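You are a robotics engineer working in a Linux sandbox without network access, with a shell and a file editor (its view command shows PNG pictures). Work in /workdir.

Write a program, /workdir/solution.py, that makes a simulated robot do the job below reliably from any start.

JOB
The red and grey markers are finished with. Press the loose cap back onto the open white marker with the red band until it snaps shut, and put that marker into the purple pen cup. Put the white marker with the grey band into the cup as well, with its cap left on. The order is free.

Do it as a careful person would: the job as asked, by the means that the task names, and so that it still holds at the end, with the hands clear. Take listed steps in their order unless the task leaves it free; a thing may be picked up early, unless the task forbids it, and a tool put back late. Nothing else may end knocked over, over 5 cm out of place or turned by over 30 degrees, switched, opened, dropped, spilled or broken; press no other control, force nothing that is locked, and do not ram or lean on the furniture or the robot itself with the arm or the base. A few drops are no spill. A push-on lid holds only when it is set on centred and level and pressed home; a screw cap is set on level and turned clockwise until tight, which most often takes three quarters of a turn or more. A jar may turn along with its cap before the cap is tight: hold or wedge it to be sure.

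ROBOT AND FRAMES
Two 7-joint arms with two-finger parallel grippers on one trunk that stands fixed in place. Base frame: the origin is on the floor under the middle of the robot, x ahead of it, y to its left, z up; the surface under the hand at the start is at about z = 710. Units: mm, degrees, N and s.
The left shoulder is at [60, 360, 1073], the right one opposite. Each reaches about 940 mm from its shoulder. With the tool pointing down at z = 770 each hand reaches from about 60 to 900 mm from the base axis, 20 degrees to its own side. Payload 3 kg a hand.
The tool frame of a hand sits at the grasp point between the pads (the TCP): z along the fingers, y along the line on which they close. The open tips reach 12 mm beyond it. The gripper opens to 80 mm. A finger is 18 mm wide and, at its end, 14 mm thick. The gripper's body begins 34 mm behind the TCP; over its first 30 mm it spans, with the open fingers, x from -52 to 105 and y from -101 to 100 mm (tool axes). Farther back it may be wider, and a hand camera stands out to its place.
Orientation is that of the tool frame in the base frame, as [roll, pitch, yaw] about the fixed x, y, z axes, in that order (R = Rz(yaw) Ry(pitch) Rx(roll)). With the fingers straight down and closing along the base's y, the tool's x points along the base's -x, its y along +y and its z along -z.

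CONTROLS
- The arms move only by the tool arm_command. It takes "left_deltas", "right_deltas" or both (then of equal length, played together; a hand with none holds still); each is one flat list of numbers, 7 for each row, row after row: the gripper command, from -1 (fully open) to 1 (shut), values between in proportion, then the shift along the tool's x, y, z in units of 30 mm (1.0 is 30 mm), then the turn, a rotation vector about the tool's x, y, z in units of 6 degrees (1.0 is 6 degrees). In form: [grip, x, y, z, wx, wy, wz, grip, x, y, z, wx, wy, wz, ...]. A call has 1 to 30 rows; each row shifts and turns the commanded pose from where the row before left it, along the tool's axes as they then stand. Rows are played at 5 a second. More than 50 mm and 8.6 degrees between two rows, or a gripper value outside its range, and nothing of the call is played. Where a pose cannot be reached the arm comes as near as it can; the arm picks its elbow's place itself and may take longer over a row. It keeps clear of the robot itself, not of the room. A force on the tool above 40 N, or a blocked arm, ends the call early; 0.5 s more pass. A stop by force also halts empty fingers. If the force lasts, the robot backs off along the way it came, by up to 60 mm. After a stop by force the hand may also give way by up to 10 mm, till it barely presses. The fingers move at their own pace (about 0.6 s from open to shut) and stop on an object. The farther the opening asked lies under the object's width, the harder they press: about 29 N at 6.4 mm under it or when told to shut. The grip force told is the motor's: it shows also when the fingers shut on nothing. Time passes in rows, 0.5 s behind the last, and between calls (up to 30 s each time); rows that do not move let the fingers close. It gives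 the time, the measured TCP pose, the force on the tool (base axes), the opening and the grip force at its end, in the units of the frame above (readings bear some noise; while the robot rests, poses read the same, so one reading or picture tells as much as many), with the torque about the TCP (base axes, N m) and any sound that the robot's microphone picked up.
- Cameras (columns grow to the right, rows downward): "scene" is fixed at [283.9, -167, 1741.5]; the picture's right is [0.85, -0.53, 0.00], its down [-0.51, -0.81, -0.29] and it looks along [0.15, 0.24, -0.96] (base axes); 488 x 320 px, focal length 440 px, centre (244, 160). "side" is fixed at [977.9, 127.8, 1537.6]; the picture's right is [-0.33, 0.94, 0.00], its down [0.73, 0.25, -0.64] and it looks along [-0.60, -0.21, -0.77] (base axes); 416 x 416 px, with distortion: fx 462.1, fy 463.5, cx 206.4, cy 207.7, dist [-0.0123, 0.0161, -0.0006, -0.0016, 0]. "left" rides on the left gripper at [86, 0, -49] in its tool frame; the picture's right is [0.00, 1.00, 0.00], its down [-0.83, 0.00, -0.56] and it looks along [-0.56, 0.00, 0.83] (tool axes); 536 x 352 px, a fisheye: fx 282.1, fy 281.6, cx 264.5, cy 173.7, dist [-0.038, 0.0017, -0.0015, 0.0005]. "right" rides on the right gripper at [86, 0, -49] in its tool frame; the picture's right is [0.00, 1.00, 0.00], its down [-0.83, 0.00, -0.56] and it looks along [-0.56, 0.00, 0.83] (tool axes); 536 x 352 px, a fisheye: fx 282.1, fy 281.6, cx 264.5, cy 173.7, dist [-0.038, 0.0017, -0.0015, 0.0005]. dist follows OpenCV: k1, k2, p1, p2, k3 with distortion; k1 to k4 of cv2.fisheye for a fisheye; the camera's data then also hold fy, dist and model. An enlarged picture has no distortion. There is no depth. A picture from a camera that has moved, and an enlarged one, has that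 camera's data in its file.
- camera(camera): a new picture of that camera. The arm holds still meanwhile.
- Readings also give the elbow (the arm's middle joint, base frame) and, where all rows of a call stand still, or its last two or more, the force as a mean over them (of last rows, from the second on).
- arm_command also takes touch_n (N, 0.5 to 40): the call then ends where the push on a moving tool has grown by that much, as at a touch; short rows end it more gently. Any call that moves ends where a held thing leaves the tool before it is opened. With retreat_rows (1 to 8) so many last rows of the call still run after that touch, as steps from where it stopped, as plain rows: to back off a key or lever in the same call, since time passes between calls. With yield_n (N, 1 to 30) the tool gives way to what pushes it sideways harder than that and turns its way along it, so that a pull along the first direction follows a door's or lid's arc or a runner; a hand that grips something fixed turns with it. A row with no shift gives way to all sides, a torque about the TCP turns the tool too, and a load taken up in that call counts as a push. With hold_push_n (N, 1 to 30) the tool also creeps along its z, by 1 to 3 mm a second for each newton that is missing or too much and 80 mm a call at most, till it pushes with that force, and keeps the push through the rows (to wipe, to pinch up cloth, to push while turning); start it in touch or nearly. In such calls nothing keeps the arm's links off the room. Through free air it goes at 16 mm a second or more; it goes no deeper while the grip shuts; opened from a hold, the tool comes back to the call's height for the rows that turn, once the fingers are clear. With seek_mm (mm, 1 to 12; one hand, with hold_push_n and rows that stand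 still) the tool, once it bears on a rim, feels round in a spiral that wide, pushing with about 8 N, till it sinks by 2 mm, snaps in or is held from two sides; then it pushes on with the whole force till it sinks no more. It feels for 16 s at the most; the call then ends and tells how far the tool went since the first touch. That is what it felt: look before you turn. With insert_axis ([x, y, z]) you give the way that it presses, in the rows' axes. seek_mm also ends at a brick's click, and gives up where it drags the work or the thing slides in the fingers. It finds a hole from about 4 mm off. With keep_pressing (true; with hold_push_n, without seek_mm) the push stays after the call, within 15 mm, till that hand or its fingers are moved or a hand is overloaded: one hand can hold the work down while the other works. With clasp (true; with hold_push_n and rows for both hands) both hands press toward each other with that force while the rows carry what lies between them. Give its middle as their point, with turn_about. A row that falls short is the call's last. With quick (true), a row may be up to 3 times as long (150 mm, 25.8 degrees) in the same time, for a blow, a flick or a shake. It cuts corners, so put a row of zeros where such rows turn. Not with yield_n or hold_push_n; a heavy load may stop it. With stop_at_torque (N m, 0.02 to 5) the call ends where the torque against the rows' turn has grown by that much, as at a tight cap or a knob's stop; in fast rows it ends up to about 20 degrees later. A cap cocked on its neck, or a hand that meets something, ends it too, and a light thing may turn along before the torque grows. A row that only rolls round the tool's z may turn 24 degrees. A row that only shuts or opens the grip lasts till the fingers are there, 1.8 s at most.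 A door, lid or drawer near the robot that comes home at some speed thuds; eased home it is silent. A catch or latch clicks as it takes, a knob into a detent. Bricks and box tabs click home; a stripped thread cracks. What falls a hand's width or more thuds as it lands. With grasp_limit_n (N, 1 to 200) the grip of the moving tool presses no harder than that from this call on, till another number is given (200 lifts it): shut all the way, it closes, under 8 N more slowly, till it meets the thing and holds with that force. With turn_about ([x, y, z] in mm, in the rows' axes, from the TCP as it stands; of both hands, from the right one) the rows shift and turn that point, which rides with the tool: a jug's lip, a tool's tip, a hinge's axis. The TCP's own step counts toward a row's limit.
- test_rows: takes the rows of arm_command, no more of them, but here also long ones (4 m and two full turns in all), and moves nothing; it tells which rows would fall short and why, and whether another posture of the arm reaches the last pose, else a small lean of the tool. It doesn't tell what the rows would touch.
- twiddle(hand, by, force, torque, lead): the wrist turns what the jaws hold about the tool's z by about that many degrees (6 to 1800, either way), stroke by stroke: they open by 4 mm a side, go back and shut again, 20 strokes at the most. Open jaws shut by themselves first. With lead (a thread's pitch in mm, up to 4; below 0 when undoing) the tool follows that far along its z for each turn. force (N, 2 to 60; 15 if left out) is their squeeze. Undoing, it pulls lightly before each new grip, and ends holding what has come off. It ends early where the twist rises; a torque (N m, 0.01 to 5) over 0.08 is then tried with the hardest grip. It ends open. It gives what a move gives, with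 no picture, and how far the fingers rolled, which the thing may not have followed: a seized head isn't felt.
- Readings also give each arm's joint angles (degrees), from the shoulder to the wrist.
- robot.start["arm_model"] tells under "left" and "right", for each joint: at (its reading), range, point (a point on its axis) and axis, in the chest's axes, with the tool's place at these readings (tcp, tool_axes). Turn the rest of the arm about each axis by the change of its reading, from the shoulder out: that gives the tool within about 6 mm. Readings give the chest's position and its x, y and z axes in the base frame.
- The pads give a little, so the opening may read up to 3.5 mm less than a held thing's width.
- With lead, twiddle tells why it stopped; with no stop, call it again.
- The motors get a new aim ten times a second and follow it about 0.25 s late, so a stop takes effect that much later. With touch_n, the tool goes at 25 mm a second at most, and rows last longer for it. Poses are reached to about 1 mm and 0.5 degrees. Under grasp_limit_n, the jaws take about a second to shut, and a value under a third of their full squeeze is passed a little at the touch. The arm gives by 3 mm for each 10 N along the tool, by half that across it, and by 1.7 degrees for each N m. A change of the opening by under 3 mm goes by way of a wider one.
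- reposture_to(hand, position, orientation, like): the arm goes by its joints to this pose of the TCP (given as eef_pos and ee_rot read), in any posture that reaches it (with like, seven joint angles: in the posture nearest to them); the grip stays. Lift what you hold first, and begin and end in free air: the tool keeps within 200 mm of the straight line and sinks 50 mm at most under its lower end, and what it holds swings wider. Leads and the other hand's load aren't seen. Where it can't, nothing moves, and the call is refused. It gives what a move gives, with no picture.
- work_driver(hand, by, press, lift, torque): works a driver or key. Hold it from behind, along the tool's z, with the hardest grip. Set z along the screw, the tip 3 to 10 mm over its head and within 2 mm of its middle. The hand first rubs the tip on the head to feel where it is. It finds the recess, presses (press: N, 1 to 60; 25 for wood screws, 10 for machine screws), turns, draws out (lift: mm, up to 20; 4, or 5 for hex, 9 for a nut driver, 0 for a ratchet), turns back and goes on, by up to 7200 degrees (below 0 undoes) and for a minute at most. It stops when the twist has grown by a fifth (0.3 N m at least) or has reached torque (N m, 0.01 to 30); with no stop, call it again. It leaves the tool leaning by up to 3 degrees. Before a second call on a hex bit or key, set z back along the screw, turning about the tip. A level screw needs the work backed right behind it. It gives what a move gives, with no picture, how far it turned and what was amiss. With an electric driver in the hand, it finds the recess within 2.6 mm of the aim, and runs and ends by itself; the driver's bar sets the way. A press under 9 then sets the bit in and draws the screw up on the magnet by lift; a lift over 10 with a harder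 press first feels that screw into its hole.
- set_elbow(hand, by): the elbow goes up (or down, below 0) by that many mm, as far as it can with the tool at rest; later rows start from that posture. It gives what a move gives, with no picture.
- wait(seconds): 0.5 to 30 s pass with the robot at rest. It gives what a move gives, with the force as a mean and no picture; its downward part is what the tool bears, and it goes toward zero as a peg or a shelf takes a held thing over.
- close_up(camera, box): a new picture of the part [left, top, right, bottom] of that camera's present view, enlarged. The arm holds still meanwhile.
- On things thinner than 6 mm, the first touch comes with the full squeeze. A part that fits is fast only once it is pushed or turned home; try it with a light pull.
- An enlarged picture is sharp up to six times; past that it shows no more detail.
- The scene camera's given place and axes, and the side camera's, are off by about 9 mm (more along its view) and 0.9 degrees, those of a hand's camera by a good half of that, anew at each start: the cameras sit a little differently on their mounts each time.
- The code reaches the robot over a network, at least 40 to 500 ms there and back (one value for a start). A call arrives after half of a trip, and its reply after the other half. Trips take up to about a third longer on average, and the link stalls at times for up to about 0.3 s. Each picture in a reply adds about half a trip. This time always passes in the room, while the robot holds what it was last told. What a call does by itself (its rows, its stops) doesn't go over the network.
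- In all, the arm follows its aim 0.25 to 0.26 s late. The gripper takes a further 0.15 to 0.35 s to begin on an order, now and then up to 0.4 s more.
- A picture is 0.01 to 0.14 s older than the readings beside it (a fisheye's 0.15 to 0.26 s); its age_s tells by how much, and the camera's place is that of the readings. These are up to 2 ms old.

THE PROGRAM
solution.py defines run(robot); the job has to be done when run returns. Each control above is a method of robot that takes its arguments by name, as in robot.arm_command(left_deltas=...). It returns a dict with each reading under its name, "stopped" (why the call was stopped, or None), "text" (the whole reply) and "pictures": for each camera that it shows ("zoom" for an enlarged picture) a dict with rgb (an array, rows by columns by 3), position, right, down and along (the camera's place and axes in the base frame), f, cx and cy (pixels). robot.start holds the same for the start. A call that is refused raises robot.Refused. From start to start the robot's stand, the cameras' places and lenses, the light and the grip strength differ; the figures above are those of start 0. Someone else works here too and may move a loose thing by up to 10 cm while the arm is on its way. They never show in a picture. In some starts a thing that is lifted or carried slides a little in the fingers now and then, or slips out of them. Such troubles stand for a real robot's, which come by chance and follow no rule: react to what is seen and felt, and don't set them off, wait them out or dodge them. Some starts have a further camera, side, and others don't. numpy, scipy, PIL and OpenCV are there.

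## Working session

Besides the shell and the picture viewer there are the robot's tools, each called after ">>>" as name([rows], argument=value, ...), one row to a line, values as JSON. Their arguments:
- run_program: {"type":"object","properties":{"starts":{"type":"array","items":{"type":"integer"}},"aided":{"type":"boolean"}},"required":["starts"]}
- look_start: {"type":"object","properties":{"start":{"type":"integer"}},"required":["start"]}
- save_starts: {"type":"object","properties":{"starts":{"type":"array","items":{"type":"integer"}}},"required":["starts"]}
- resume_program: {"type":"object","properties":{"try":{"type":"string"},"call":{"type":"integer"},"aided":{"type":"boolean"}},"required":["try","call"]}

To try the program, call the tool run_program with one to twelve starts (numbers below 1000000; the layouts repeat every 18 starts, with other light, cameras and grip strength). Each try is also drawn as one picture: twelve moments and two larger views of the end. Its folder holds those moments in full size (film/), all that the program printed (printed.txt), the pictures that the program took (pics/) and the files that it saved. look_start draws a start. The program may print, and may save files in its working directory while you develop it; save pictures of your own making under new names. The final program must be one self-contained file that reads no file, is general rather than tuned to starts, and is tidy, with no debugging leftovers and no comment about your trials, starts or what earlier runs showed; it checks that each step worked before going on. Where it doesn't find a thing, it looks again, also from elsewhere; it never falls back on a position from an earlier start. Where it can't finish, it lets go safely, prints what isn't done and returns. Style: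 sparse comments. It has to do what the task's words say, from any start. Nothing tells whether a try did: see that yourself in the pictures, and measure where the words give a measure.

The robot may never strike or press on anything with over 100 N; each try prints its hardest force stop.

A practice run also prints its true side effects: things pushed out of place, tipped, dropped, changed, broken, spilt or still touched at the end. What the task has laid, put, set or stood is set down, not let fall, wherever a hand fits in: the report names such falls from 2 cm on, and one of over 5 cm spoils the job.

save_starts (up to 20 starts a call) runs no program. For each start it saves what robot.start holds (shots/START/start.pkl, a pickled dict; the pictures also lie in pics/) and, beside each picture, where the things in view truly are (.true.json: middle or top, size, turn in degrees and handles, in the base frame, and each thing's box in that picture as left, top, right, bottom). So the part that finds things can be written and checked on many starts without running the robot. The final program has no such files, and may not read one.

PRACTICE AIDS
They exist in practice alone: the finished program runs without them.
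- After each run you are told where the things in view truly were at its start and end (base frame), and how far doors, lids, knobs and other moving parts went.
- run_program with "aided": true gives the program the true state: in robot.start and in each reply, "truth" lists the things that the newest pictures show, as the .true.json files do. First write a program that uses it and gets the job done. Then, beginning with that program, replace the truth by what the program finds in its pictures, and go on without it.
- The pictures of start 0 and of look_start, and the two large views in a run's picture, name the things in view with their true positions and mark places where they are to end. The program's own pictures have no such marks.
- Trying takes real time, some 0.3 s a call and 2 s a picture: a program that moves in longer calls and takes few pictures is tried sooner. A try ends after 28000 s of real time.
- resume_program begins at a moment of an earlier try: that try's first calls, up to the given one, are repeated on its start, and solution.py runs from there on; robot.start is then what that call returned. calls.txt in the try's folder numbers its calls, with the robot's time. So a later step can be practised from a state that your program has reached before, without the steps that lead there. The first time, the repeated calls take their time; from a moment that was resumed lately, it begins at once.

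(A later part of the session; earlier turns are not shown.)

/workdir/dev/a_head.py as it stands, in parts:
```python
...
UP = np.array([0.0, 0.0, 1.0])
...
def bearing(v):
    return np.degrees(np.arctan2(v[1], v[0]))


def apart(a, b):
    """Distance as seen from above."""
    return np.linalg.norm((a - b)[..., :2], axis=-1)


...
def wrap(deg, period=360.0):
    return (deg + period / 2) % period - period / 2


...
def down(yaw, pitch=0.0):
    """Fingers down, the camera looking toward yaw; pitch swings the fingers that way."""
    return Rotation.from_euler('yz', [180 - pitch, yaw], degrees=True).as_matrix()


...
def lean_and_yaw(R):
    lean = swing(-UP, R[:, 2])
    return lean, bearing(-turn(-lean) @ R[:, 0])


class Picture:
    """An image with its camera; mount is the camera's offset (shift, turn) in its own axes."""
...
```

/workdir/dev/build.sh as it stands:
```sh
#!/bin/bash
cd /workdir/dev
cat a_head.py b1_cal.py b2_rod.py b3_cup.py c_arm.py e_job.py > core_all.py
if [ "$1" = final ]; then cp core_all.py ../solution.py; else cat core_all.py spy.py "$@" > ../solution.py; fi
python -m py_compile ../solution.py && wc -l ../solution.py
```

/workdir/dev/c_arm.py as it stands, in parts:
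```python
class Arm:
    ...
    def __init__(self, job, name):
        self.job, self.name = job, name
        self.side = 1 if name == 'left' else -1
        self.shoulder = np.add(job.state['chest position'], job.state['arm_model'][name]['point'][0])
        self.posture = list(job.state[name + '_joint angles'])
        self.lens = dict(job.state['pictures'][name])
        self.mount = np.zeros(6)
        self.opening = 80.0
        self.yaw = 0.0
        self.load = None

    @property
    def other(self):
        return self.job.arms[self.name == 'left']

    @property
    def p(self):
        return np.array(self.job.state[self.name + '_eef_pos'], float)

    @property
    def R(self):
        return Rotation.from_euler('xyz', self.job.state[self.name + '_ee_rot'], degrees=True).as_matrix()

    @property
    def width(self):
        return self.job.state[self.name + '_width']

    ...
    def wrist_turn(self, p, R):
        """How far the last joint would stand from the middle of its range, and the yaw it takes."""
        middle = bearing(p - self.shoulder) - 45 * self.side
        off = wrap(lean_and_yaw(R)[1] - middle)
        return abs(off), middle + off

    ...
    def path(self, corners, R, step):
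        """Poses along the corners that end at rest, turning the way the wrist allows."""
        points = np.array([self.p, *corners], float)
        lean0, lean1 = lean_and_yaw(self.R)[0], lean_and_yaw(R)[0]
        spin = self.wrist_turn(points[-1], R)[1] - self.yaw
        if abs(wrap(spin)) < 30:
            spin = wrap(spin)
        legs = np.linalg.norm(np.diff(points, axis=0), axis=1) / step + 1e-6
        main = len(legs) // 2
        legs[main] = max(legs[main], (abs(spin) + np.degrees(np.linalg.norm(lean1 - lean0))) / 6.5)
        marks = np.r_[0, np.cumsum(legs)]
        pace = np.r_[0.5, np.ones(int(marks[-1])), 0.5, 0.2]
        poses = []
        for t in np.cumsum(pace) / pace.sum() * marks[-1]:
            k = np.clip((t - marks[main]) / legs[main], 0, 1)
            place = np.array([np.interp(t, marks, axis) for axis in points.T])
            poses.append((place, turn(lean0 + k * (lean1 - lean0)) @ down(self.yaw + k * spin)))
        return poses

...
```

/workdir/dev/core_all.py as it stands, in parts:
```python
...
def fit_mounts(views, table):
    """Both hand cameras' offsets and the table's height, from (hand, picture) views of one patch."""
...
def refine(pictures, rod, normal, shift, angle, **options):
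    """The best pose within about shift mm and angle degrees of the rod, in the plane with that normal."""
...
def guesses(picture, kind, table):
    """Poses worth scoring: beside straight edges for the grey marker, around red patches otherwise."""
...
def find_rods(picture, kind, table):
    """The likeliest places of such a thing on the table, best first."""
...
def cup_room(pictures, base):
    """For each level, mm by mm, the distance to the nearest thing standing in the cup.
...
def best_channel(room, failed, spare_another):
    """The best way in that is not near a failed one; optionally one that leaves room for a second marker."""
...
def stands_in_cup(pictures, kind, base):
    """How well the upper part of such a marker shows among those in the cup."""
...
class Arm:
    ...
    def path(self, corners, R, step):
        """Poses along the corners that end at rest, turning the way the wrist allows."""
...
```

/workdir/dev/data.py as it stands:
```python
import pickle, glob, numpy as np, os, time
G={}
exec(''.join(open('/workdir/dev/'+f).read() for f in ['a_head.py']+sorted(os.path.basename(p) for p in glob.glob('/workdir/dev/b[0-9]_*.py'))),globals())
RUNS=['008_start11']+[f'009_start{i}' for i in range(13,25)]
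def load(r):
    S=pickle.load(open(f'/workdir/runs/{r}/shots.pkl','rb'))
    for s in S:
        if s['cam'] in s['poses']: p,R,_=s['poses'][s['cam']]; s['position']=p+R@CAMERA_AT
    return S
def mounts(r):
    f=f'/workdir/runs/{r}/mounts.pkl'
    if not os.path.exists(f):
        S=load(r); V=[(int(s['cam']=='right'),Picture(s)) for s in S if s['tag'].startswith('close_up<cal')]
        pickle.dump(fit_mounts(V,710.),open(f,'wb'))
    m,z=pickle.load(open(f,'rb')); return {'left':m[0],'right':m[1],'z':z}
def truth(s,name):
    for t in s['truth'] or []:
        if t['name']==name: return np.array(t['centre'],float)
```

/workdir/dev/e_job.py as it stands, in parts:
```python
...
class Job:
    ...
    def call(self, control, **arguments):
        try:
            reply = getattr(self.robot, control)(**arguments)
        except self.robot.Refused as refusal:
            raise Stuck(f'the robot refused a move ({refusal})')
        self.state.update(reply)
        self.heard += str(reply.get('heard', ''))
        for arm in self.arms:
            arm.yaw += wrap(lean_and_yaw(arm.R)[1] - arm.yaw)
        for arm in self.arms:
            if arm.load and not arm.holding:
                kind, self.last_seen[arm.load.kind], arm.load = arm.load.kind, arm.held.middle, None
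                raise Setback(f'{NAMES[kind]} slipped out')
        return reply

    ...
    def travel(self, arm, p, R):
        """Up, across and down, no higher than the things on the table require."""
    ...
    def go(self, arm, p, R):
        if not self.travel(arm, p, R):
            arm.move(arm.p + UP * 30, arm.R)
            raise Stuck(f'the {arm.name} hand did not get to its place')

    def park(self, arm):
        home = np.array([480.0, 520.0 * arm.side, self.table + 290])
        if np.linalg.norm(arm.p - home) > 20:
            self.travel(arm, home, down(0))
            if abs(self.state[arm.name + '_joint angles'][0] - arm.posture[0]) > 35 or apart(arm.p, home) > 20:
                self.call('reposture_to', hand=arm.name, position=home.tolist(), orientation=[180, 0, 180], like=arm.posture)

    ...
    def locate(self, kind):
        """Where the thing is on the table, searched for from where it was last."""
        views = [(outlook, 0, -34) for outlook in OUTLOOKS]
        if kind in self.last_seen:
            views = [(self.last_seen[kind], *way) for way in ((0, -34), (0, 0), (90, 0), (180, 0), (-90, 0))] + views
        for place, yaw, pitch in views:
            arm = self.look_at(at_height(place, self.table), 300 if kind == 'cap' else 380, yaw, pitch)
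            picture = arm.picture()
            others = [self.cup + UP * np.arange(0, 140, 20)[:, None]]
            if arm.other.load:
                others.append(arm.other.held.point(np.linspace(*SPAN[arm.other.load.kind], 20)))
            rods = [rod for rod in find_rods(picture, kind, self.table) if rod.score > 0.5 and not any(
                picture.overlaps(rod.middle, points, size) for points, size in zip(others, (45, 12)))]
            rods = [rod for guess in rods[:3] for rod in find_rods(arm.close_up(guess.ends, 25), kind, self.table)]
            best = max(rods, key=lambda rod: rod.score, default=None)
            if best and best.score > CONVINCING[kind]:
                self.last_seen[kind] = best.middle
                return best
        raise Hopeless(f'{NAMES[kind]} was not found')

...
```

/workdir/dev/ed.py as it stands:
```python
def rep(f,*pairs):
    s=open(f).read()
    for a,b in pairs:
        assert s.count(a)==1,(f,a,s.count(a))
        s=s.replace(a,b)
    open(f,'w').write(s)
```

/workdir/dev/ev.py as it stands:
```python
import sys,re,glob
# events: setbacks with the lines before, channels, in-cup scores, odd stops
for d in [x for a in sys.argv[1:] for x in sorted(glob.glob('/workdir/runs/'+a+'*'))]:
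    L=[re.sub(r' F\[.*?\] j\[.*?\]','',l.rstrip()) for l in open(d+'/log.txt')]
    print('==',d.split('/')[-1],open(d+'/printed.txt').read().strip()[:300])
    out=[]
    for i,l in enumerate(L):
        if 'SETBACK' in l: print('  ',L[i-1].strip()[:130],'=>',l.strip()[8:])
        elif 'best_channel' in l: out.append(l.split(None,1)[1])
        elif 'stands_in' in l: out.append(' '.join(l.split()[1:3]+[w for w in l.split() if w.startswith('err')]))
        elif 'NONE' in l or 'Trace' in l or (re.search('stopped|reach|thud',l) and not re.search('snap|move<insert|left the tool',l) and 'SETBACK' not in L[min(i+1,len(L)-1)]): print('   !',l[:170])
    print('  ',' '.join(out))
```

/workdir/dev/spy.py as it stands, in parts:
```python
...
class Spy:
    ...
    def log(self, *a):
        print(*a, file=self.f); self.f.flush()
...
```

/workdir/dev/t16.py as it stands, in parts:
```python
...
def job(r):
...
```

```bash
cd /workdir; cat > dev/lg.sh <<'E'
#!/bin/bash
# lg.sh run from-pattern : compact log
sed -e 's/ F\[[^]]*\]//' -e 's/<_run_module_as_main//' -e 's/stopped in row \([0-9]*\) ([a-z]* hand): the force on the tool changed.*/TOUCH \1/' -e 's/hardest press of base.*//' /workdir/runs/$1/log.txt | awk "/${2:-travel}/{p=1} p" | grep -v "${3:-close_up<\|look_at<survey\|settle\|picture<}" | cut -c1-${4:-180}
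E
chmod +x dev/lg.sh; python dev/ev.py 017_start19 017_start20 017_start22 | cut -c1-200; dev/lg.sh 017_start15 DROPPED "close_up<\|look_at<survey\|settle\|picture<\|move<pick" 130 | head -70; grep -c SETBACK runs/017_start15/log.txt
```

```text
== 017_start19 
   [6.0,18.0] [9.9,27.3] red 0.71 err[0.8,-8.4,-3.8]
== 017_start20 
   ! 68 127s grip<release<dev l [631,-70,830] w60.0 heard: thud
   ! DROPPED thud
   [6.0,15.0] [5.0,28.6] red 0.69 err[2.7,-1.4,-1.9]
== 017_start22 
   ! 65 131s grip<release<dev l [630,-21,831] w60.1 heard: thud
   ! DROPPED thud
   [6.0,15.0] [7.5,28.0] red 0.70 err[-4.5,-4.4,-3.4]
DROPPED thud
65 145s travel<look_at<locate<fetch l [614,-25,925] w80.0 j[28,40,5,79,6,76,31]
    find_rods 0.80 [785.0,-333.0] | 0.78 [457.0,-141.0] | 0.72 [495.0,-155.0] | 0.64 [777.0,-331.0] 
    find_rods 0.82 [508.0,-155.0] | 0.76 [498.0,-129.0] | 0.74 [508.0,-191.0] | 0.70 [499.0,-192.0] 
    find_rods 0.87 [508.0,-154.0] | 0.75 [498.0,-129.0] | 0.69 [506.0,-187.0] | 0.67 [502.0,-132.0] 
    find_rods 0.94 [494.0,-161.0] | 0.91 [508.0,-154.0] | 0.84 [496.0,-154.0] | 0.83 [508.0,-191.0] 
70 149s travel<look_at<locate<fetch l [548,-23,909] w80.0 j[35,24,4,111,-2,45,39]
    find_rods 1.02 [447.0,158.0] | 0.98 [493.0,-132.0] | 0.92 [473.0,-95.0] | 0.76 [492.0,-154.0] 
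    find_rods 1.07 [493.0,-131.0] | 1.02 [473.0,-96.0] | 0.89 [507.0,-155.0] | 0.70 [509.0,-143.0] 
    find_rods 1.07 [493.0,-131.0] | 1.06 [472.0,-92.0] | 0.95 [507.0,-154.0] | 0.80 [509.0,-143.0] 
    find_rods 1.08 [493.0,-131.0] | 0.88 [507.0,-155.0] | 0.71 [509.0,-143.0] | 0.70 [497.0,-193.0] 
75 153s travel<make_way<look_at<locate r [679,-388,780] w11.5 j[2,38,-5,110,5,31,-23]
76 157s travel<look_at<locate<fetch l [634,-105,909] w80.0 j[58,47,-26,76,21,61,119]
    find_rods 0.87 [408.0,-135.0] | 0.85 [500.0,-171.0] | 0.85 [458.0,-142.0] | 0.74 [406.0,-160.0] 
    find_rods 1.00 [428.0,-109.0] | 0.96 [406.0,-158.0] | 0.94 [407.0,-146.0] | 0.80 [404.0,-137.0] 
    find_rods 1.03 [513.0,-149.0] | 1.02 [497.0,-166.0] | 0.87 [498.0,-192.0] | 0.83 [512.0,-183.0] 
    find_rods 1.02 [496.0,-166.0] | 0.97 [513.0,-149.0] | 0.93 [407.0,-146.0] | 0.93 [406.0,-158.0] 
81 165s travel<look_at<locate<fetch l [689,-49,909] w80.0 j[29,47,6,72,-5,61,-64]
82 169s travel<look_at<locate<fetch l [714,-24,909] w80.0 j[18,50,20,68,-17,64,-142]
    find_rods 1.42 [545.0,-11.0] | 1.02 [213.0,137.0] | 0.90 [227.0,152.0] | 0.89 [484.0,-81.0] 
    find_rods 1.65 [543.0,-11.0] | 1.10 [544.0,-5.0] | 0.94 [580.0,-9.0] | 0.88 [551.0,-16.0] 
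    find_rods 1.05 [410.0,-155.0] | 0.99 [412.0,-131.0] | 0.90 [408.0,-149.0] | 0.74 [498.0,-123.0] 
    find_rods 1.02 [409.0,-156.0] | 0.99 [412.0,-131.0] | 0.91 [406.0,-188.0] | 0.89 [408.0,-149.0] 
87 173s grip<pick<fetch<cap_marker l [713,-23,909] w31.6 j[17,50,20,70,-17,63,-142]
88 177s travel<pick<fetch<cap_marker l [613,-16,908] w31.6 j[-20,99,103,88,-90,102,-209] left hand out of reach, approached as far
  SETBACK the left hand did not get to its place
90 180s travel<look_at<locate<fetch l [610,-15,938] w79.5 j[-19,99,107,88,-90,106,-209] left hand out of reach, approached as far 
    find_rods 0.99 [378.0,182.0] | 0.95 [489.0,-98.0] | 0.93 [367.0,179.0] | 0.82 [426.0,-105.0] 
    find_rods 0.79 [487.0,-97.0] | 0.51 [452.0,-99.0] | 0.42 [463.0,-90.0] | 0.34 [436.0,-101.0] 
    find_rods 0.53 [458.0,-98.0] | 0.50 [431.0,-117.0] | 0.46 [453.0,-113.0] | 0.43 [433.0,-100.0] 
94 183s travel<look_at<locate<fetch l [609,-15,938] w79.5 j[-19,99,107,88,-90,106,-209] left hand out of reach, approached as far 
    find_rods 1.23 [546.0,-11.0] | 0.95 [379.0,183.0] | 0.91 [369.0,178.0] | 0.80 [427.0,-105.0] 
    find_rods 1.59 [546.0,-11.0] | 0.88 [547.0,-4.0] | 0.77 [561.0,-14.0] | 0.63 [569.0,1.0] 
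    find_rods 0.86 [428.0,-105.0] | 0.51 [453.0,-99.0] | 0.49 [431.0,-117.0] | 0.45 [453.0,-113.0] 
    find_rods 1.59 [546.0,-11.0] | 0.89 [546.0,-4.0] | 0.79 [561.0,-14.0] | 0.59 [569.0,4.0] 
99 186s grip<pick<fetch<cap_marker l [609,-15,938] w32.4 j[-19,98,107,88,-90,106,-209]
100 187s travel<pick<fetch<cap_marker l [609,-15,938] w32.4 j[-19,98,107,88,-90,106,-209] left hand out of reach, approached as fa
  SETBACK the left hand did not get to its place
102 190s travel<park<make_way<lay_down l [605,-7,993] w32.4 j[-17,99,114,87,-91,114,-209] left hand out of reach, approached as fa
103 195s park<make_way<lay_down<empty_hands l [480,520,1000] w32.4
104 201s travel<lay_down<empty_hands<finish r [628,117,764] w11.5 j[43,59,-4,74,5,48,37]
105 204s move<lay_down<empty_hands<finish r [628,120,732] w11.5 j[43,63,-4,70,5,47,38]
106 206s move<lay_down<empty_hands<finish r [628,118,723] w11.5 j[43,64,-4,70,5,46,38] TOUCH 10
107 208s grip<release<lay_down<empty_hands r [628,118,723] w32.1 j[43,64,-4,70,5,46,38]
108 210s move<lay_down<empty_hands<finish r [628,118,783] w32.1 j[43,57,-4,74,4,50,38]
109 216s travel<park<finish<dev r [479,-517,1000] w32.1 j[13,-14,-34,143,-10,49,-13]
110 220s travel<look_at<locate<fetch l [630,120,1005] w80.0 j[21,32,-1,81,9,92,18]
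    find_rods 1.50 [628.0,119.0] | 0.91 [630.0,127.0] | 0.79 [629.0,110.0] | 0.76 [678.0,89.0] 
    find_rods 1.95 [629.0,119.0] | 0.89 [630.0,128.0] | 0.85 [629.0,110.0] | 0.83 [676.0,149.0] 
    find_rods 1.96 [629.0,119.0] | 0.89 [630.0,128.0] | 0.85 [630.0,110.0] | 0.84 [676.0,149.0] 
    find_rods 1.95 [629.0,119.0] | 0.90 [630.0,128.0] | 0.84 [629.0,110.0] | 0.82 [679.0,90.0] 
115 226s travel<park<make_way<pick l [480,518,999] w80.0 j[0,-12,-21,143,-6,49,-17]
116 232s travel<pick<fetch<cap_marker r [619,119,814] w32.1 j[43,52,-3,78,3,50,40]
    refine open 1.68 [628.0,118.0,716.0] [1.0,0.0,0.0] err[-0.9,0.1,-0.1] moved[-0.6,-1.1,0.0] 0.5d 
    refine open 1.58 [628.0,118.0,716.0] [1.0,0.01,0.0] err[-1.1,-0.1,-0.1] moved[-0.2,-0.2,0.0] 0.5d 
123 242s grip<pick<fetch<cap_marker r [615,118,722] w11.7 j[42,62,-2,74,3,44,39]
125 250s travel<make_way<look_at<locate r [615,-293,777] w11.7 j[13,32,-5,124,7,25,2]
126 255s travel<look_at<locate<fetch l [588,-10,921] w80.0 j[25,47,7,70,12,94,29]
    find_rods 0.88 [426.0,-102.0] | 0.84 [404.0,-207.0] | 0.80 [405.0,-124.0] | 0.75 [458.0,-140.0] 
    find_rods 0.97 [402.0,-129.0] | 0.86 [401.0,-155.0] | 0.56 [449.0,-96.0] | 0.52 [453.0,-143.0] 
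    find_rods 1.01 [445.0,-266.0] | 0.85 [402.0,-155.0] | 0.77 [411.0,-204.0] | 0.40 [422.0,-164.0] 
    find_rods 0.97 [403.0,-130.0] | 0.86 [401.0,-156.0] | 0.55 [435.0,-102.0] | 0.51 [453.0,-123.0] 
131 260s travel<look_at<locate<fetch l [464,-12,909] w80.0 j[38,14,5,127,-2,39,45]
    find_rods 0.95 [733.0,-376.0] | 0.90 [482.0,-100.0] | 0.83 [401.0,-207.0] | 0.74 [722.0,-371.0] 
    find_rods 0.78 [505.0,-143.0] | 0.73 [479.0,-95.0] | 0.65 [493.0,-128.0] | 0.57 [502.0,-129.0] 
    find_rods 0.91 [397.0,-161.0] | 0.81 [405.0,-204.0] | 0.47 [434.0,-204.0] | 0.47 [395.0,-150.0] 
    find_rods 0.91 [504.0,-154.0] | 0.91 [505.0,-190.0] | 0.79 [489.0,-190.0] | 0.78 [505.0,-142.0] 
136 264s travel<make_way<look_at<locate r [616,-373,782] w11.7 j[5,31,-6,125,7,25,-7]
137 268s travel<look_at<locate<fetch l [545,-95,910] w80.0 j[72,35,-33,100,23,52,119]
    find_rods 1.00 [478.0,-143.0] | 0.99 [390.0,252.0] | 0.95 [502.0,-148.0] | 0.94 [400.0,255.0] 
17
```

```bash
cd /workdir; python dev/ev.py 017_start15 | cut -c1-260 | awk 'NR<14'; dev/lg.sh 017_start15 "^14[0-9] " "close_up<\|look_at<survey\|settle\|picture<\|find_rods" 230 | head -16; python - <<'E'
import pickle
s=pickle.load(open('/workdir/shots/0/start.pkl','rb')) if __import__('os').path.exists('/workdir/shots/0/start.pkl') else None
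print(s['arm_model']['left']['range'] if s else None)
E
```

```text
== 017_start15 
   ! 63 139s grip<release<dev l [628,-21,829] w59.8 heard: thud
   ! DROPPED thud
   ! 88 177s travel<pick<fetch<cap_marker l [613,-16,908] w31.6 left hand out of reach, approached as far as the arm can: row 18 (row 18: joint 2, 7 at its end (1 is at the sh
   89 179s move<pick<fetch<cap_marker l [611,-14,938] w31.6 => the left hand did not get to its place
   ! 90 180s travel<look_at<locate<fetch l [610,-15,938] w79.5 left hand out of reach, approached as far as the arm can: row 2 (row 2: joint 2, 7 at its end (1 is at the shoul
   ! 94 183s travel<look_at<locate<fetch l [609,-15,938] w79.5 left hand out of reach, approached as far as the arm can: row 1 (row 1: joint 2, 7 at its end (1 is at the shoul
   ! 100 187s travel<pick<fetch<cap_marker l [609,-15,938] w32.4 left hand out of reach, approached as far as the arm can: row 1 (row 1: joint 2, 7 at its end (1 is at the sho
   101 189s move<pick<fetch<cap_marker l [609,-14,968] w32.4 => the left hand did not get to its place
   ! 102 190s travel<park<make_way<lay_down l [605,-7,993] w32.4 left hand out of reach, approached as far as the arm can: row 2 (row 2: joint 2, 7 at its end (1 is at the sho
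   ! 106 206s move<lay_down<empty_hands<finish r [628,118,723] w11.5 stopped in row 10 (right hand): the force on the tool changed by as much as was asked; the commanded pose 
   ! 122 241s move<pick<fetch<cap_marker r [615,118,722] w32.1 stopped in row 6 (right hand): the force on the tool changed by as much as was asked; the commanded pose now lie
   ! 149 288s travel<pick<fetch<cap_marker l [576,-11,909] w32.1 left hand out of reach, approached as far as the arm can: row 19 (row 19: joint 2, 7 at its end (1 is at the s
142 277s travel<look_at<locate<fetch l [604,-36,909] w80.0 j[37,32,-1,98,1,51,-64]
143 280s travel<look_at<locate<fetch l [629,-10,907] w80.0 j[21,34,14,96,-10,52,-141]
148 284s grip<pick<fetch<cap_marker l [629,-11,907] w32.1 j[21,34,14,96,-10,52,-141]
149 288s travel<pick<fetch<cap_marker l [576,-11,909] w32.1 j[-25,99,101,97,-87,101,-209] left hand out of reach, approached as far as the arm can: row 19 (row 19: joint 2, 7 at its end (1 is at the shoulder); short by 2.0 mm and 
150 290s move<pick<fetch<cap_marker l [577,-10,939] w32.1 j[-25,93,101,96,-82,100,-209]
  SETBACK the left hand did not get to its place
151 292s travel<look_at<locate<fetch l [577,-9,939] w79.9 j[-24,99,105,96,-87,105,-209] left hand out of reach, approached as far as the arm can: row 2 (row 2: joint 2, 7 at its end (1 is at the shoulder); short by 1.0 mm and 5.0 
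154 294s travel<look_at<locate<fetch l [577,-9,939] w79.9 j[-24,99,105,96,-87,105,-209] left hand out of reach, approached as far as the arm can: row 1 (row 1: joint 2, 7 at its end (1 is at the shoulder); short by 5.0 mm and 3.0 
157 297s travel<look_at<locate<fetch l [545,-93,908] w79.9 j[-14,83,90,95,-83,89,-190]
162 300s travel<look_at<locate<fetch l [551,-88,908] w79.9 j[-15,88,94,94,-88,94,-209] left hand out of reach, approached as far as the arm can: row 4 (row 4: joint 7 at its end (1 is at the shoulder); short by 1.0 mm and 4.0 degr
167 303s travel<look_at<locate<fetch l [551,-88,908] w79.9 j[-15,88,93,94,-88,94,-209] left hand out of reach, approached as far as the arm can: row 1 (row 1: joint 7 at its end (1 is at the shoulder); short by 4.0 mm and 3.0 degr
172 306s travel<look_at<locate<fetch l [552,-87,912] w79.9 j[-15,88,94,94,-88,94,-209] left hand out of reach, approached as far as the arm can: row 1 (row 1: joint 7 at its end (1 is at the shoulder); short by 9.0 mm and 1.0 degr
177 310s travel<make_way<look_at<locate r [616,-448,780] w11.7 j[-1,32,-7,123,9,26,-16]
178 311s travel<look_at<locate<fetch l [552,-87,912] w79.9 j[-15,88,94,94,-88,94,-209] left hand out of reach, approached as far as the arm can: row 1 (row 1: joint 7 at its end (1 is at the shoulder); short by 3.0 mm and 3.0 degr
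183 314s travel<look_at<locate<fetch l [553,-85,916] w79.9 j[-15,88,94,94,-88,94,-209] left hand out of reach, approached as far as the arm can: row 1 (row 1: joint 7 at its end (1 is at the shoulder); short by 10.0 mm and 1.0 deg
188 317s travel<look_at<locate<fetch l [553,-84,916] w79.9 j[-15,89,95,94,-88,95,-209] left hand out of reach, approached as far as the arm can: row 1 (row 1: joint 7 at its end (1 is at the shoulder); short by 6.0 mm and 2.0 degr
[[-164.0, 164.0], [-99.0, 99.0], [-164.0, 164.0], [6.0, 174.0], [-164.0, 164.0], [-33.0, 179.0], [-209.0, 119.0]]
```

```bash
cd /workdir/dev && python - <<'E'
from ed import rep
rep('c_arm.py',
("        self.yaw = 0.0\n",""),
("""    @property
    def width(self):""","""    @property
    def yaw(self):
        \"\"\"The tool's yaw, with as many full turns as the last joint is wound.\"\"\"
        wound = bearing(self.p - self.shoulder) + self.side * self.job.state[self.name + '_joint angles'][6]
        return wound + wrap(lean_and_yaw(self.R)[1] - wound)

    @property
    def width(self):"""),
("""        spin = self.wrist_turn(points[-1], R)[1] - self.yaw
""","""        yaw = self.yaw
        spin = self.wrist_turn(points[-1], R)[1] - yaw
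"""),
("down(self.yaw + k * spin)","down(yaw + k * spin)"))
rep('e_job.py',
("""        for arm in self.arms:
            arm.yaw += wrap(lean_and_yaw(arm.R)[1] - arm.yaw)
""",""),
("""        self.travel(arm, p, R)
        return arm
""","""        if not self.travel(arm, p, R) and apart(arm.p, p) > 40:
            self.park(arm)
            self.travel(arm, p, R)
        return arm
"""),
("((0, -34), (0, 0), (90, 0), (180, 0), (-90, 0))","((0, -34), (0, 0), (180, 0), (90, 0), (-90, 0))"))
E
./build.sh
```

```text
1136 ../solution.py
```

>>> run_program(starts=[25,26,27,28,29,30,31,32,33,34], aided=true)

```text
start 25: the simulator could not run this start; take another

start 26: the simulator could not run this start; take another

start 27: the simulator could not run this start; take another

start 28: the simulator could not run this start; take another

start 29: the simulator could not run this start; take another

start 30: the simulator could not run this start; take another

start 31: the simulator could not run this start; take another

start 32: the simulator could not run this start; take another

start 33: the simulator could not run this start; take another

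start 34: the simulator could not run this start; take another
```

```bash
cd /workdir; df -h . /tmp | cat; du -sh runs; ls runs | tail -5; ls -la runs/018* 2>/dev/null | head -20; free -m; python -c "
import runpy; g=runpy.run_path('solution.py'); print('loads', 'run' in g)"
```

```text
Filesystem      Size  Used Avail Use% Mounted on
/dev/vda        252G  4.0G   78G   5% /
/dev/vda        252G  4.0G   78G   5% /
2.6G	runs
018_start30
018_start31
018_start32
018_start33
018_start34
runs/018_start25:
total 92
drwxr-xr-x  4 agent agent  4096 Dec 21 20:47 .
drwxr-xr-x 65 agent agent  4096 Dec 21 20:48 ..
drwxr-xr-x  2 agent agent 12288 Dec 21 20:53 .link
-rw-r--r--  1 agent agent 14178 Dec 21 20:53 log.txt
drwxr-xr-x  2 agent agent  4096 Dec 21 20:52 pics
-rw-r--r--  1 agent agent     0 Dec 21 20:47 printed.txt
-rw-r--r--  1 agent agent 53216 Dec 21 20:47 solution.py

runs/018_start26:
total 92
drwxr-xr-x  4 agent agent  4096 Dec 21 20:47 .
drwxr-xr-x 65 agent agent  4096 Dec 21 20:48 ..
drwxr-xr-x  2 agent agent 12288 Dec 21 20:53 .link
-rw-r--r--  1 agent agent 13585 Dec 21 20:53 log.txt
drwxr-xr-x  2 agent agent  4096 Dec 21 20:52 pics
-rw-r--r--  1 agent agent     0 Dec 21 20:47 printed.txt
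-rw-r--r--  1 agent agent 53216 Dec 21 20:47 solution.py

               total        used        free      shared  buff/cache   available
Mem:            3991         353        3500          13         367        3638
Swap:              0           0           0
loads True
```

```bash
cd /workdir; for d in runs/018*; do echo $d $(wc -l < $d/log.txt) $(tail -1 $d/log.txt | cut -c1-110); done; ps aux --sort=-rss | head -8 | cut -c1-160; dmesg 2>/dev/null | tail -5; ls -la runs/017_start19/shots.pkl
```

```text
runs/018_start25 163 130 233s park<insert<stow r [480,-520,1000] w39.8
runs/018_start26 156 125 252s travel<look_at<locate<fetch r [662,-200,1001] w80.1 F[-0.1,-0.7,0.0] j[0,42,19,66,-3,106,18]
runs/018_start27 125 104 215s travel<look_at<survey_cup<in_cup l [520,138,922] w80.0 F[-0.1,-0.6,-0.1] j[1,24,22,108,4,80,22]
runs/018_start28 213 156 248s travel<pick<fetch<cap_marker l [493,-196,822] w32.1 F[-0.6,0.7,-0.4] j[61,46,-10,88,10,47,46]
runs/018_start29 149 121 227s travel<look_at<survey_cup<in_cup l [475,162,919] w79.5 F[-0.2,-0.3,0.1] j[-28,24,51,120,-4,76,28]
runs/018_start30 149 118 211s move<insert<stow l [440,94,875] w11.6 F[0.6,0.0,0.4] j[16,6,18,146,9,25,11]
runs/018_start31 179 143 266s move<pick<fetch<stow l [331,-34,736] w32.3 F[-0.3,0.6,0.9] j[35,32,15,136,-33,14,-10]
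runs/018_start32 182 148 263s move<hand_over<stow r [620,-126,841] w31.6 F[-0.1,-0.1,-0.2] j[16,30,-2,116,72,47,-43]
runs/018_start33 173 143 256s grip<release<let_go<hand_over l [621,-26,803] w39.8 F[0.0,0.2,0.3] j[-14,58,49,109,17,14,-93]
runs/018_start34 130 106 243s travel<look_at<survey_cup<in_cup l [474,61,921] w79.5 F[1.2,0.1,-0.4] j[15,23,16,111,11,78,26]
USER       PID %CPU %MEM    VSZ   RSS TTY      STAT START   TIME COMMAND
root         1  0.5  0.3  68196 13520 ?        S<Ll 17:06   1:19 /process_api --firecracker-init --addr 0.0.0.0:2024 --max-ws-buffer-size 32768 --block-local-co
agent      445  0.0  0.1   6000  5004 ?        Ss   17:06   0:00 bash /dev/fd/3
agent     4789  0.0  0.1   7112  4204 ?        R    20:53   0:00 ps aux --sort=-rss
agent     4790  0.0  0.0   7696  3272 ?        S    20:53   0:00 head -8
agent     4736  0.0  0.0   6000  3248 ?        S    20:53   0:00 bash /dev/fd/3
agent     4791  0.0  0.0   7696  3236 ?        S    20:53   0:00 cut -c1-160
-rw-r--r-- 1 agent agent 43778625 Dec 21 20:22 runs/017_start19/shots.pkl
```

```bash
cd /workdir/dev; cat > t19.py <<'E'
import resource, tracemalloc
from data import *
print('base MB',resource.getrusage(0).ru_maxrss//1024)
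S=load('013_start24'); print('loaded',resource.getrusage(0).ru_maxrss//1024)
tracemalloc.start()
def m(name,f):
    tracemalloc.reset_peak(); t=time.process_time(); o=f(); print(name,'peak MB',tracemalloc.get_traced_memory()[1]>>20,'rss',resource.getrusage(0).ru_maxrss//1024,f'{time.process_time()-t:.1f}s'); return o
V=[(int(s['cam']=='right'),Picture(s)) for s in S if s['tag'].startswith('close_up<cal')]
m('mounts',lambda:fit_mounts(V,710.))
G=[s for s in S if s['tag'].startswith('close_up<survey')][:7]; V=[Picture(s,s['mount']) for s in G]
room=m('room',lambda:cup_room(V,G[0]['cup'])); m('chan',lambda:best_channel(room,[],True)); m('stands',lambda:stands_in_cup(V,'grey',G[0]['cup']))
L=[s for s in S if 'locate' in s['tag'] and s['tag'].endswith('stow')]
for s in L: m('grey '+s['tag'][:8]+str(len(guesses(Picture(s,s['mount']),'grey',710.))),lambda:find_rods(Picture(s,s['mount']),'grey',710.))
s=[s for s in S if s['tag'].startswith('picture<locate')][0]; p=Picture(s,s['mount'])
r=m('open',lambda:find_rods(p,'open',710.))[0]; m('refine',lambda:refine([p],r,UP,20,20))
E
python t19.py; python ev.py 018 | cut -c1-210
```

```text
base MB 96
loaded 144
mounts peak MB 19 rss 217 22.5s
room peak MB 42 rss 217 0.3s
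chan peak MB 34 rss 217 0.5s
stands peak MB 52 rss 229 3.5s
grey picture<16112 peak MB 81 rss 263 5.9s
grey close_up2888 peak MB 33 rss 263 0.9s
grey close_up3040 peak MB 33 rss 263 1.0s
grey close_up2280 peak MB 33 rss 263 0.8s
open peak MB 30 rss 263 0.5s
refine peak MB 42 rss 263 0.3s
== 018_start25 
   58 111s travel<make_way<look_at<locate r [681,-268,779] w0.0 stopped in row 10 (right hand): the held thing left the tool; the com => the open red marker slipped out
   97 168s travel<line_up<cap_marker r [622,-209,804] w0.0 stopped in row 22 (right hand): the held thing left the tool; the commande => the open red marker slipped out
   [-6.0,24.0] [-12.3,26.3]
== 018_start26 
   76 148s travel<make_way<line_up<cap_marker l [619,77,783] w0.3 stopped in row 9 (left hand): the held thing left the tool; the com => the loose cap slipped out
   123 244s travel<line_up<hand_over<stow r [620,-206,889] w0.0 heard: thud, thud stopped in row 20 (right hand): the held thing left => the red marker slipped out
   
== 018_start27 
   [9.0,12.0] [2.5,28.9]
== 018_start28 
   86 146s travel<line_up<cap_marker r [635,-239,804] w0.1 stopped in row 18 (right hand): the held thing left the tool; the commande => the open red marker slipped out
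   106 181s travel<line_up<cap_marker l [620,-29,900] w0.0 heard: thud, thud stopped in row 13 (left hand): the held thing left the t => the loose cap slipped out
   refine cap 0.28 [493.0,-186.0,725.0] [0.0,0.0,1.0] moved[-1.9,7.1,0.0] 0.0d => the loose cap is no longer where it was
   refine cap 0.05 [489.0,-196.0,725.0] [0.0,0.0,1.0] moved[-3.2,-0.9,0.0] 0.0d => the loose cap is no longer where it was
   
== 018_start29 
   refine open -0.02 [681.0,-139.0,717.0] [0.98,0.19,0.0] err[-56.2,-80.5,0.5] moved[-0.2,-7.1,0.0] 6.2d => the open red marker is no longer where it was
   [-9.0,21.0] [-12.3,26.3]
== 018_start30 
   refine open -0.08 [681.0,-185.0,716.0] [0.95,0.31,0.0] err[32.3,-75.7,0.0] moved[1.8,-3.2,0.0] 1.0d => the open red marker is no longer where it was
   [6.0,18.0] [7.5,28.0]
== 018_start31 
   refine open 0.03 [686.0,-137.0,716.0] [0.91,0.4,0.0] err[79.8,-31.7,0.4] moved[4.7,-5.2,0.0] 7.0d => the open red marker is no longer where it was
   ! 69 131s move<pick<fetch<cap_marker r [607,-106,723] w32.6 stopped in row 5 (right hand): the force on the tool changed by as much as was asked; the commanded pose now lie
   [9.0,21.0] [7.5,28.0] red 0.69 err[4.3,-0.7,-1.9]
== 018_start32 
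   [6.0,15.0] [9.9,27.3] red 0.71 err[4.7,0.9,-1.9]
== 018_start33 
   [-6.0,24.0] [-14.5,25.1] red 0.71 err[3.7,-0.2,-1.1]
== 018_start34 
   [6.0,15.0] [9.9,27.3]
```

```bash
cd /workdir; dev/lg.sh 018_start28 "^10[3-9] " "settle\|move<pick" 150 | head -75; ls runs/018_start28/pics | tail -5
```

```text
103 172s grip<pick<fetch<cap_marker r [647,-297,724] w11.4 j[-24,48,28,112,-44,31,10]
105 178s travel<line_up<cap_marker r [621,-205,807] w11.4 j[-61,74,64,120,-37,31,-73]
106 181s travel<line_up<cap_marker l [620,-29,900] w0.0 j[0,36,35,108,9,29,20] heard: thud, thud stopped in row 13 (left hand): the held thing left th
  SETBACK the loose cap slipped out
107 182s grip<disengage l [620,-29,901] w21.8 j[0,36,35,108,9,30,20]
108 184s travel<make_way<look_at<locate r [620,-313,808] w11.4 j[-72,75,66,119,-34,41,-82]
109 187s travel<look_at<locate<fetch l [632,-32,925] w79.7 j[17,54,24,58,-4,92,36]
110 187s picture<locate<fetch<cap_marker l [632,-32,925] w79.7
    find_rods 1.15 [640.0,-446.0] | 1.13 [669.0,-460.0] | 1.02 [631.0,-439.0] | 1.01 [636.0,-408.0] 
111 189s travel<look_at<locate<fetch l [537,-32,910] w79.7 j[18,25,23,112,-13,46,48]
112 189s picture<locate<fetch<cap_marker l [537,-32,910] w79.7
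    find_rods 1.12 [765.0,-499.0] | 1.04 [803.0,-539.0] | 1.01 [728.0,-449.0] | 1.00 [764.0,-488.0] 
113 189s close_up<locate<fetch<cap_marker l [537,-32,910] w79.7
    find_rods 0.90 [489.0,-178.0] | 0.88 [496.0,-244.0] | 0.87 [505.0,-204.0] | 0.79 [505.0,-241.0] 
114 196s travel<look_at<locate<fetch l [704,-32,910] w79.7 j[3,58,46,68,-40,70,-132]
115 196s picture<locate<fetch<cap_marker l [704,-32,910] w79.7
    find_rods 1.10 [231.0,86.0] | 1.09 [476.0,-493.0] | 1.07 [431.0,-539.0] | 1.06 [489.0,-498.0] 
116 196s close_up<locate<fetch<cap_marker l [704,-32,910] w79.7
    find_rods 1.03 [434.0,-154.0] | 1.03 [407.0,-185.0] | 0.87 [502.0,-203.0] | 0.81 [446.0,-249.0] 
117 198s travel<make_way<look_at<locate r [621,-395,807] w11.4 j[-79,76,67,114,-33,49,-89]
118 205s travel<look_at<locate<fetch l [645,-91,910] w79.7 j[26,45,17,77,-14,60,53]
119 208s travel<look_at<locate<fetch l [620,-115,911] w79.7 j[60,46,-27,78,23,61,119]
120 208s picture<locate<fetch<cap_marker l [620,-115,911] w79.7
    find_rods 0.93 [497.0,-212.0] | 0.90 [431.0,-156.0] | 0.87 [406.0,-185.0] | 0.87 [339.0,184.0] 
121 208s close_up<locate<fetch<cap_marker l [620,-115,911] w79.7
    find_rods 0.99 [496.0,-185.0] | 0.93 [508.0,-197.0] | 0.91 [509.0,-232.0] | 0.84 [496.0,-212.0] 
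122 208s close_up<locate<fetch<cap_marker l [620,-115,911] w79.7
    find_rods 0.97 [404.0,-208.0] | 0.93 [403.0,-196.0] | 0.77 [405.0,-194.0] | 0.50 [433.0,-205.0] 
123 208s close_up<locate<fetch<cap_marker l [620,-115,911] w79.7
    find_rods 0.95 [404.0,-209.0] | 0.91 [403.0,-196.0] | 0.74 [405.0,-194.0] | 0.51 [448.0,-149.0] 
124 216s travel<look_at<locate<fetch l [620,52,908] w79.7 j[28,26,1,107,-1,47,-60]
125 216s picture<locate<fetch<cap_marker l [620,52,908] w79.7
    find_rods 0.88 [406.0,-179.0] | 0.87 [406.0,-167.0] | 0.87 [485.0,-112.0] | 0.84 [413.0,-186.0] 
126 216s close_up<locate<fetch<cap_marker l [620,52,908] w79.7
    find_rods 1.05 [425.0,-351.0] | 0.95 [405.0,-178.0] | 0.86 [411.0,-189.0] | 0.67 [423.0,-323.0] 
127 216s close_up<locate<fetch<cap_marker l [620,52,908] w79.7
    find_rods 0.95 [405.0,-178.0] | 0.86 [411.0,-189.0] | 0.81 [460.0,-193.0] | 0.68 [423.0,-324.0] 
128 216s close_up<locate<fetch<cap_marker l [620,52,908] w79.7
    find_rods 0.91 [398.0,-178.0] | 0.87 [411.0,-188.0] | 0.86 [511.0,-189.0] | 0.81 [510.0,-157.0] 
129 222s travel<look_at<locate<fetch l [602,-1,921] w79.7 j[33,49,-7,66,20,97,24]
130 222s picture<locate<fetch<cap_marker l [602,-1,921] w79.7
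    find_rods 0.94 [425.0,-152.0] | 0.94 [413.0,63.0] | 0.93 [399.0,47.0] | 0.84 [403.0,-173.0] 
131 222s close_up<locate<fetch<cap_marker l [602,-1,921] w79.7
    find_rods 0.79 [402.0,-205.0] | 0.62 [401.0,-189.0] | 0.52 [453.0,-171.0] | 0.50 [422.0,-210.0] 
132 222s close_up<locate<fetch<cap_marker l [602,-1,921] w79.7
    find_rods 0.79 [402.0,-205.0] | 0.76 [411.0,-255.0] | 0.62 [401.0,-189.0] | 0.51 [453.0,-170.0] 
133 222s close_up<locate<fetch<cap_marker l [602,-1,921] w79.7
    find_rods 0.96 [413.0,-358.0] | 0.83 [410.0,-254.0] | 0.76 [400.0,-205.0] | 0.69 [402.0,-350.0] 
134 224s travel<make_way<look_at<locate r [620,-450,807] w11.4 j[-82,76,67,110,-31,55,-94]
135 226s travel<look_at<locate<fetch l [574,-169,911] w79.7 j[52,45,-10,75,9,62,41]
136 226s picture<locate<fetch<cap_marker l [574,-169,911] w79.7
    find_rods 1.24 [433.0,161.0] | 1.18 [724.0,-625.0] | 1.17 [712.0,-624.0] | 1.14 [481.0,-201.0] 
137 226s close_up<locate<fetch<cap_marker l [574,-169,911] w79.7
    find_rods 1.42 [495.0,-193.0] | 1.37 [497.0,-226.0] | 1.25 [481.0,-201.0] | 0.87 [497.0,-213.0] 
138 226s close_up<locate<fetch<cap_marker l [574,-169,911] w79.7
    find_rods 1.41 [494.0,-192.0] | 1.37 [497.0,-225.0] | 1.04 [480.0,-195.0] | 0.88 [497.0,-213.0] 
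139 228s grip<pick<fetch<cap_marker l [575,-168,912] w32.2 j[52,45,-10,75,10,62,41]
140 230s travel<pick<fetch<cap_marker l [495,-194,824] w32.2 j[60,46,-10,89,10,46,46]
141 230s close_up<pick<fetch<cap_marker l [495,-194,824] w32.2
    refine cap 0.28 [493.0,-186.0,725.0] [0.0,0.0,1.0] moved[-1.9,7.1,0.0] 0.0d 
  SETBACK the loose cap is no longer where it was
142 233s move<back_off<disengage l [494,-194,883] w32.2 j[60,40,-10,89,9,52,47]
143 235s travel<look_at<locate<fetch l [508,-193,926] w80.0 j[47,52,-3,58,20,88,41]
144 235s picture<locate<fetch<cap_marker l [508,-193,926] w80.0
    find_rods 1.17 [721.0,-573.0] | 1.10 [727.0,-565.0] | 1.07 [411.0,-204.0] | 1.01 [448.0,145.0] 
145 235s close_up<locate<fetch<cap_marker l [508,-193,926] w80.0
    find_rods 1.26 [413.0,-203.0] | 1.14 [413.0,-183.0] | 1.00 [437.0,-177.0] | 0.83 [398.0,-183.0] 
146 235s close_up<locate<fetch<cap_marker l [508,-193,926] w80.0
    find_rods 1.39 [492.0,-195.0] | 1.18 [495.0,-232.0] | 1.17 [464.0,-192.0] | 1.17 [422.0,-201.0] 
147 237s grip<pick<fetch<cap_marker l [508,-193,926] w31.7 j[47,52,-3,58,20,88,41]
148 239s travel<pick<fetch<cap_marker l [494,-196,823] w31.7 j[60,46,-10,88,10,47,47]
149 239s close_up<pick<fetch<cap_marker l [494,-196,823] w31.7
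    refine cap 0.05 [489.0,-196.0,725.0] [0.0,0.0,1.0] moved[-3.2,-0.9,0.0] 0.0d 
  SETBACK the loose cap is no longer where it was
150 242s move<back_off<disengage l [492,-195,883] w31.7 j[61,40,-11,89,9,52,47]
179_left.png
180_zoom.json
180_zoom.png
181_zoom.json
181_zoom.png
```

```bash
cd /workdir; python - <<'E'
import cv2,glob,json,numpy as np,os
fs=sorted(glob.glob('runs/018_start28/pics/*.png')); print([os.path.basename(f) for f in fs[-48:]])
E
grep -n "picture<locate\|close_up<locate" runs/018_start28/log.txt | cut -d' ' -f1,3 | tr '\n' ' '
```

```text
['052_zoom.png', '053_zoom.png', '058_right.png', '059_zoom.png', '060_zoom.png', '062_zoom.png', '066_right.png', '068_right.png', '082_left.png', '083_zoom.png', '084_zoom.png', '085_zoom.png', '090_zoom.png', '092_zoom.png', '109_right.png', '110_zoom.png', '111_zoom.png', '112_zoom.png', '116_right.png', '118_right.png', '132_left.png', '135_left.png', '136_zoom.png', '138_left.png', '139_zoom.png', '144_left.png', '145_zoom.png', '146_zoom.png', '147_zoom.png', '150_left.png', '151_zoom.png', '152_zoom.png', '153_zoom.png', '155_left.png', '156_zoom.png', '157_zoom.png', '158_zoom.png', '161_left.png', '162_zoom.png', '163_zoom.png', '167_zoom.png', '170_left.png', '171_zoom.png', '172_zoom.png', '175_zoom.png', '179_left.png', '180_zoom.png', '181_zoom.png']
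44:41 picture<locate<fetch<cap_marker 46:42 close_up<locate<fetch<cap_marker 48:43 close_up<locate<fetch<cap_marker 50:44 close_up<locate<fetch<cap_marker 55:48 picture<locate<fetch<cap_marker 57:49 close_up<locate<fetch<cap_marker 59:50 close_up<locate<fetch<cap_marker 61:51 close_up<locate<fetch<cap_marker 80:67 picture<locate<fetch<cap_marker 82:68 close_up<locate<fetch<cap_marker 84:69 close_up<locate<fetch<cap_marker 86:70 close_up<locate<fetch<cap_marker 110:90 picture<locate<fetch<cap_marker 112:91 close_up<locate<fetch<cap_marker 114:92 close_up<locate<fetch<cap_marker 116:93 close_up<locate<fetch<cap_marker 137:110 picture<locate<fetch<cap_marker 140:112 picture<locate<fetch<cap_marker 142:113 close_up<locate<fetch<cap_marker 145:115 picture<locate<fetch<cap_marker 147:116 close_up<locate<fetch<cap_marker 152:120 picture<locate<fetch<cap_marker 154:121 close_up<locate<fetch<cap_marker 156:122 close_up<locate<fetch<cap_marker 158:123 close_up<locate<fetch<cap_marker 161:125 picture<locate<fetch<cap_marker 163:126 close_up<locate<fetch<cap_marker 165:127 close_up<locate<fetch<cap_marker 167:128 close_up<locate<fetch<cap_marker 170:130 picture<locate<fetch<cap_marker 172:131 close_up<locate<fetch<cap_marker 174:132 close_up<locate<fetch<cap_marker 176:133 close_up<locate<fetch<cap_marker 180:136 picture<locate<fetch<cap_marker 182:137 close_up<locate<fetch<cap_marker 184:138 close_up<locate<fetch<cap_marker 193:144 picture<locate<fetch<cap_marker 195:145 close_up<locate<fetch<cap_marker 197:146 close_up<locate<fetch<cap_marker 206:152 picture<locate<fetch<cap_marker 208:153 close_up<locate<fetch<cap_marker 210:154 close_up<locate<fetch<cap_marker 
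```

```bash
cd /workdir; python - <<'E'
import cv2,numpy as np
ims=[]
for n in ['132_left','135_left','138_left','144_left','150_left','155_left']:
    im=cv2.imread(f'runs/018_start28/pics/{n}.png'); cv2.putText(im,n,(3,14),0,0.45,(0,255,255),1); ims.append(im)
cv2.imwrite('v/a.png',np.vstack([np.hstack(ims[i:i+2]) for i in (0,2,4)]))
E
```

```text
(no output)
```

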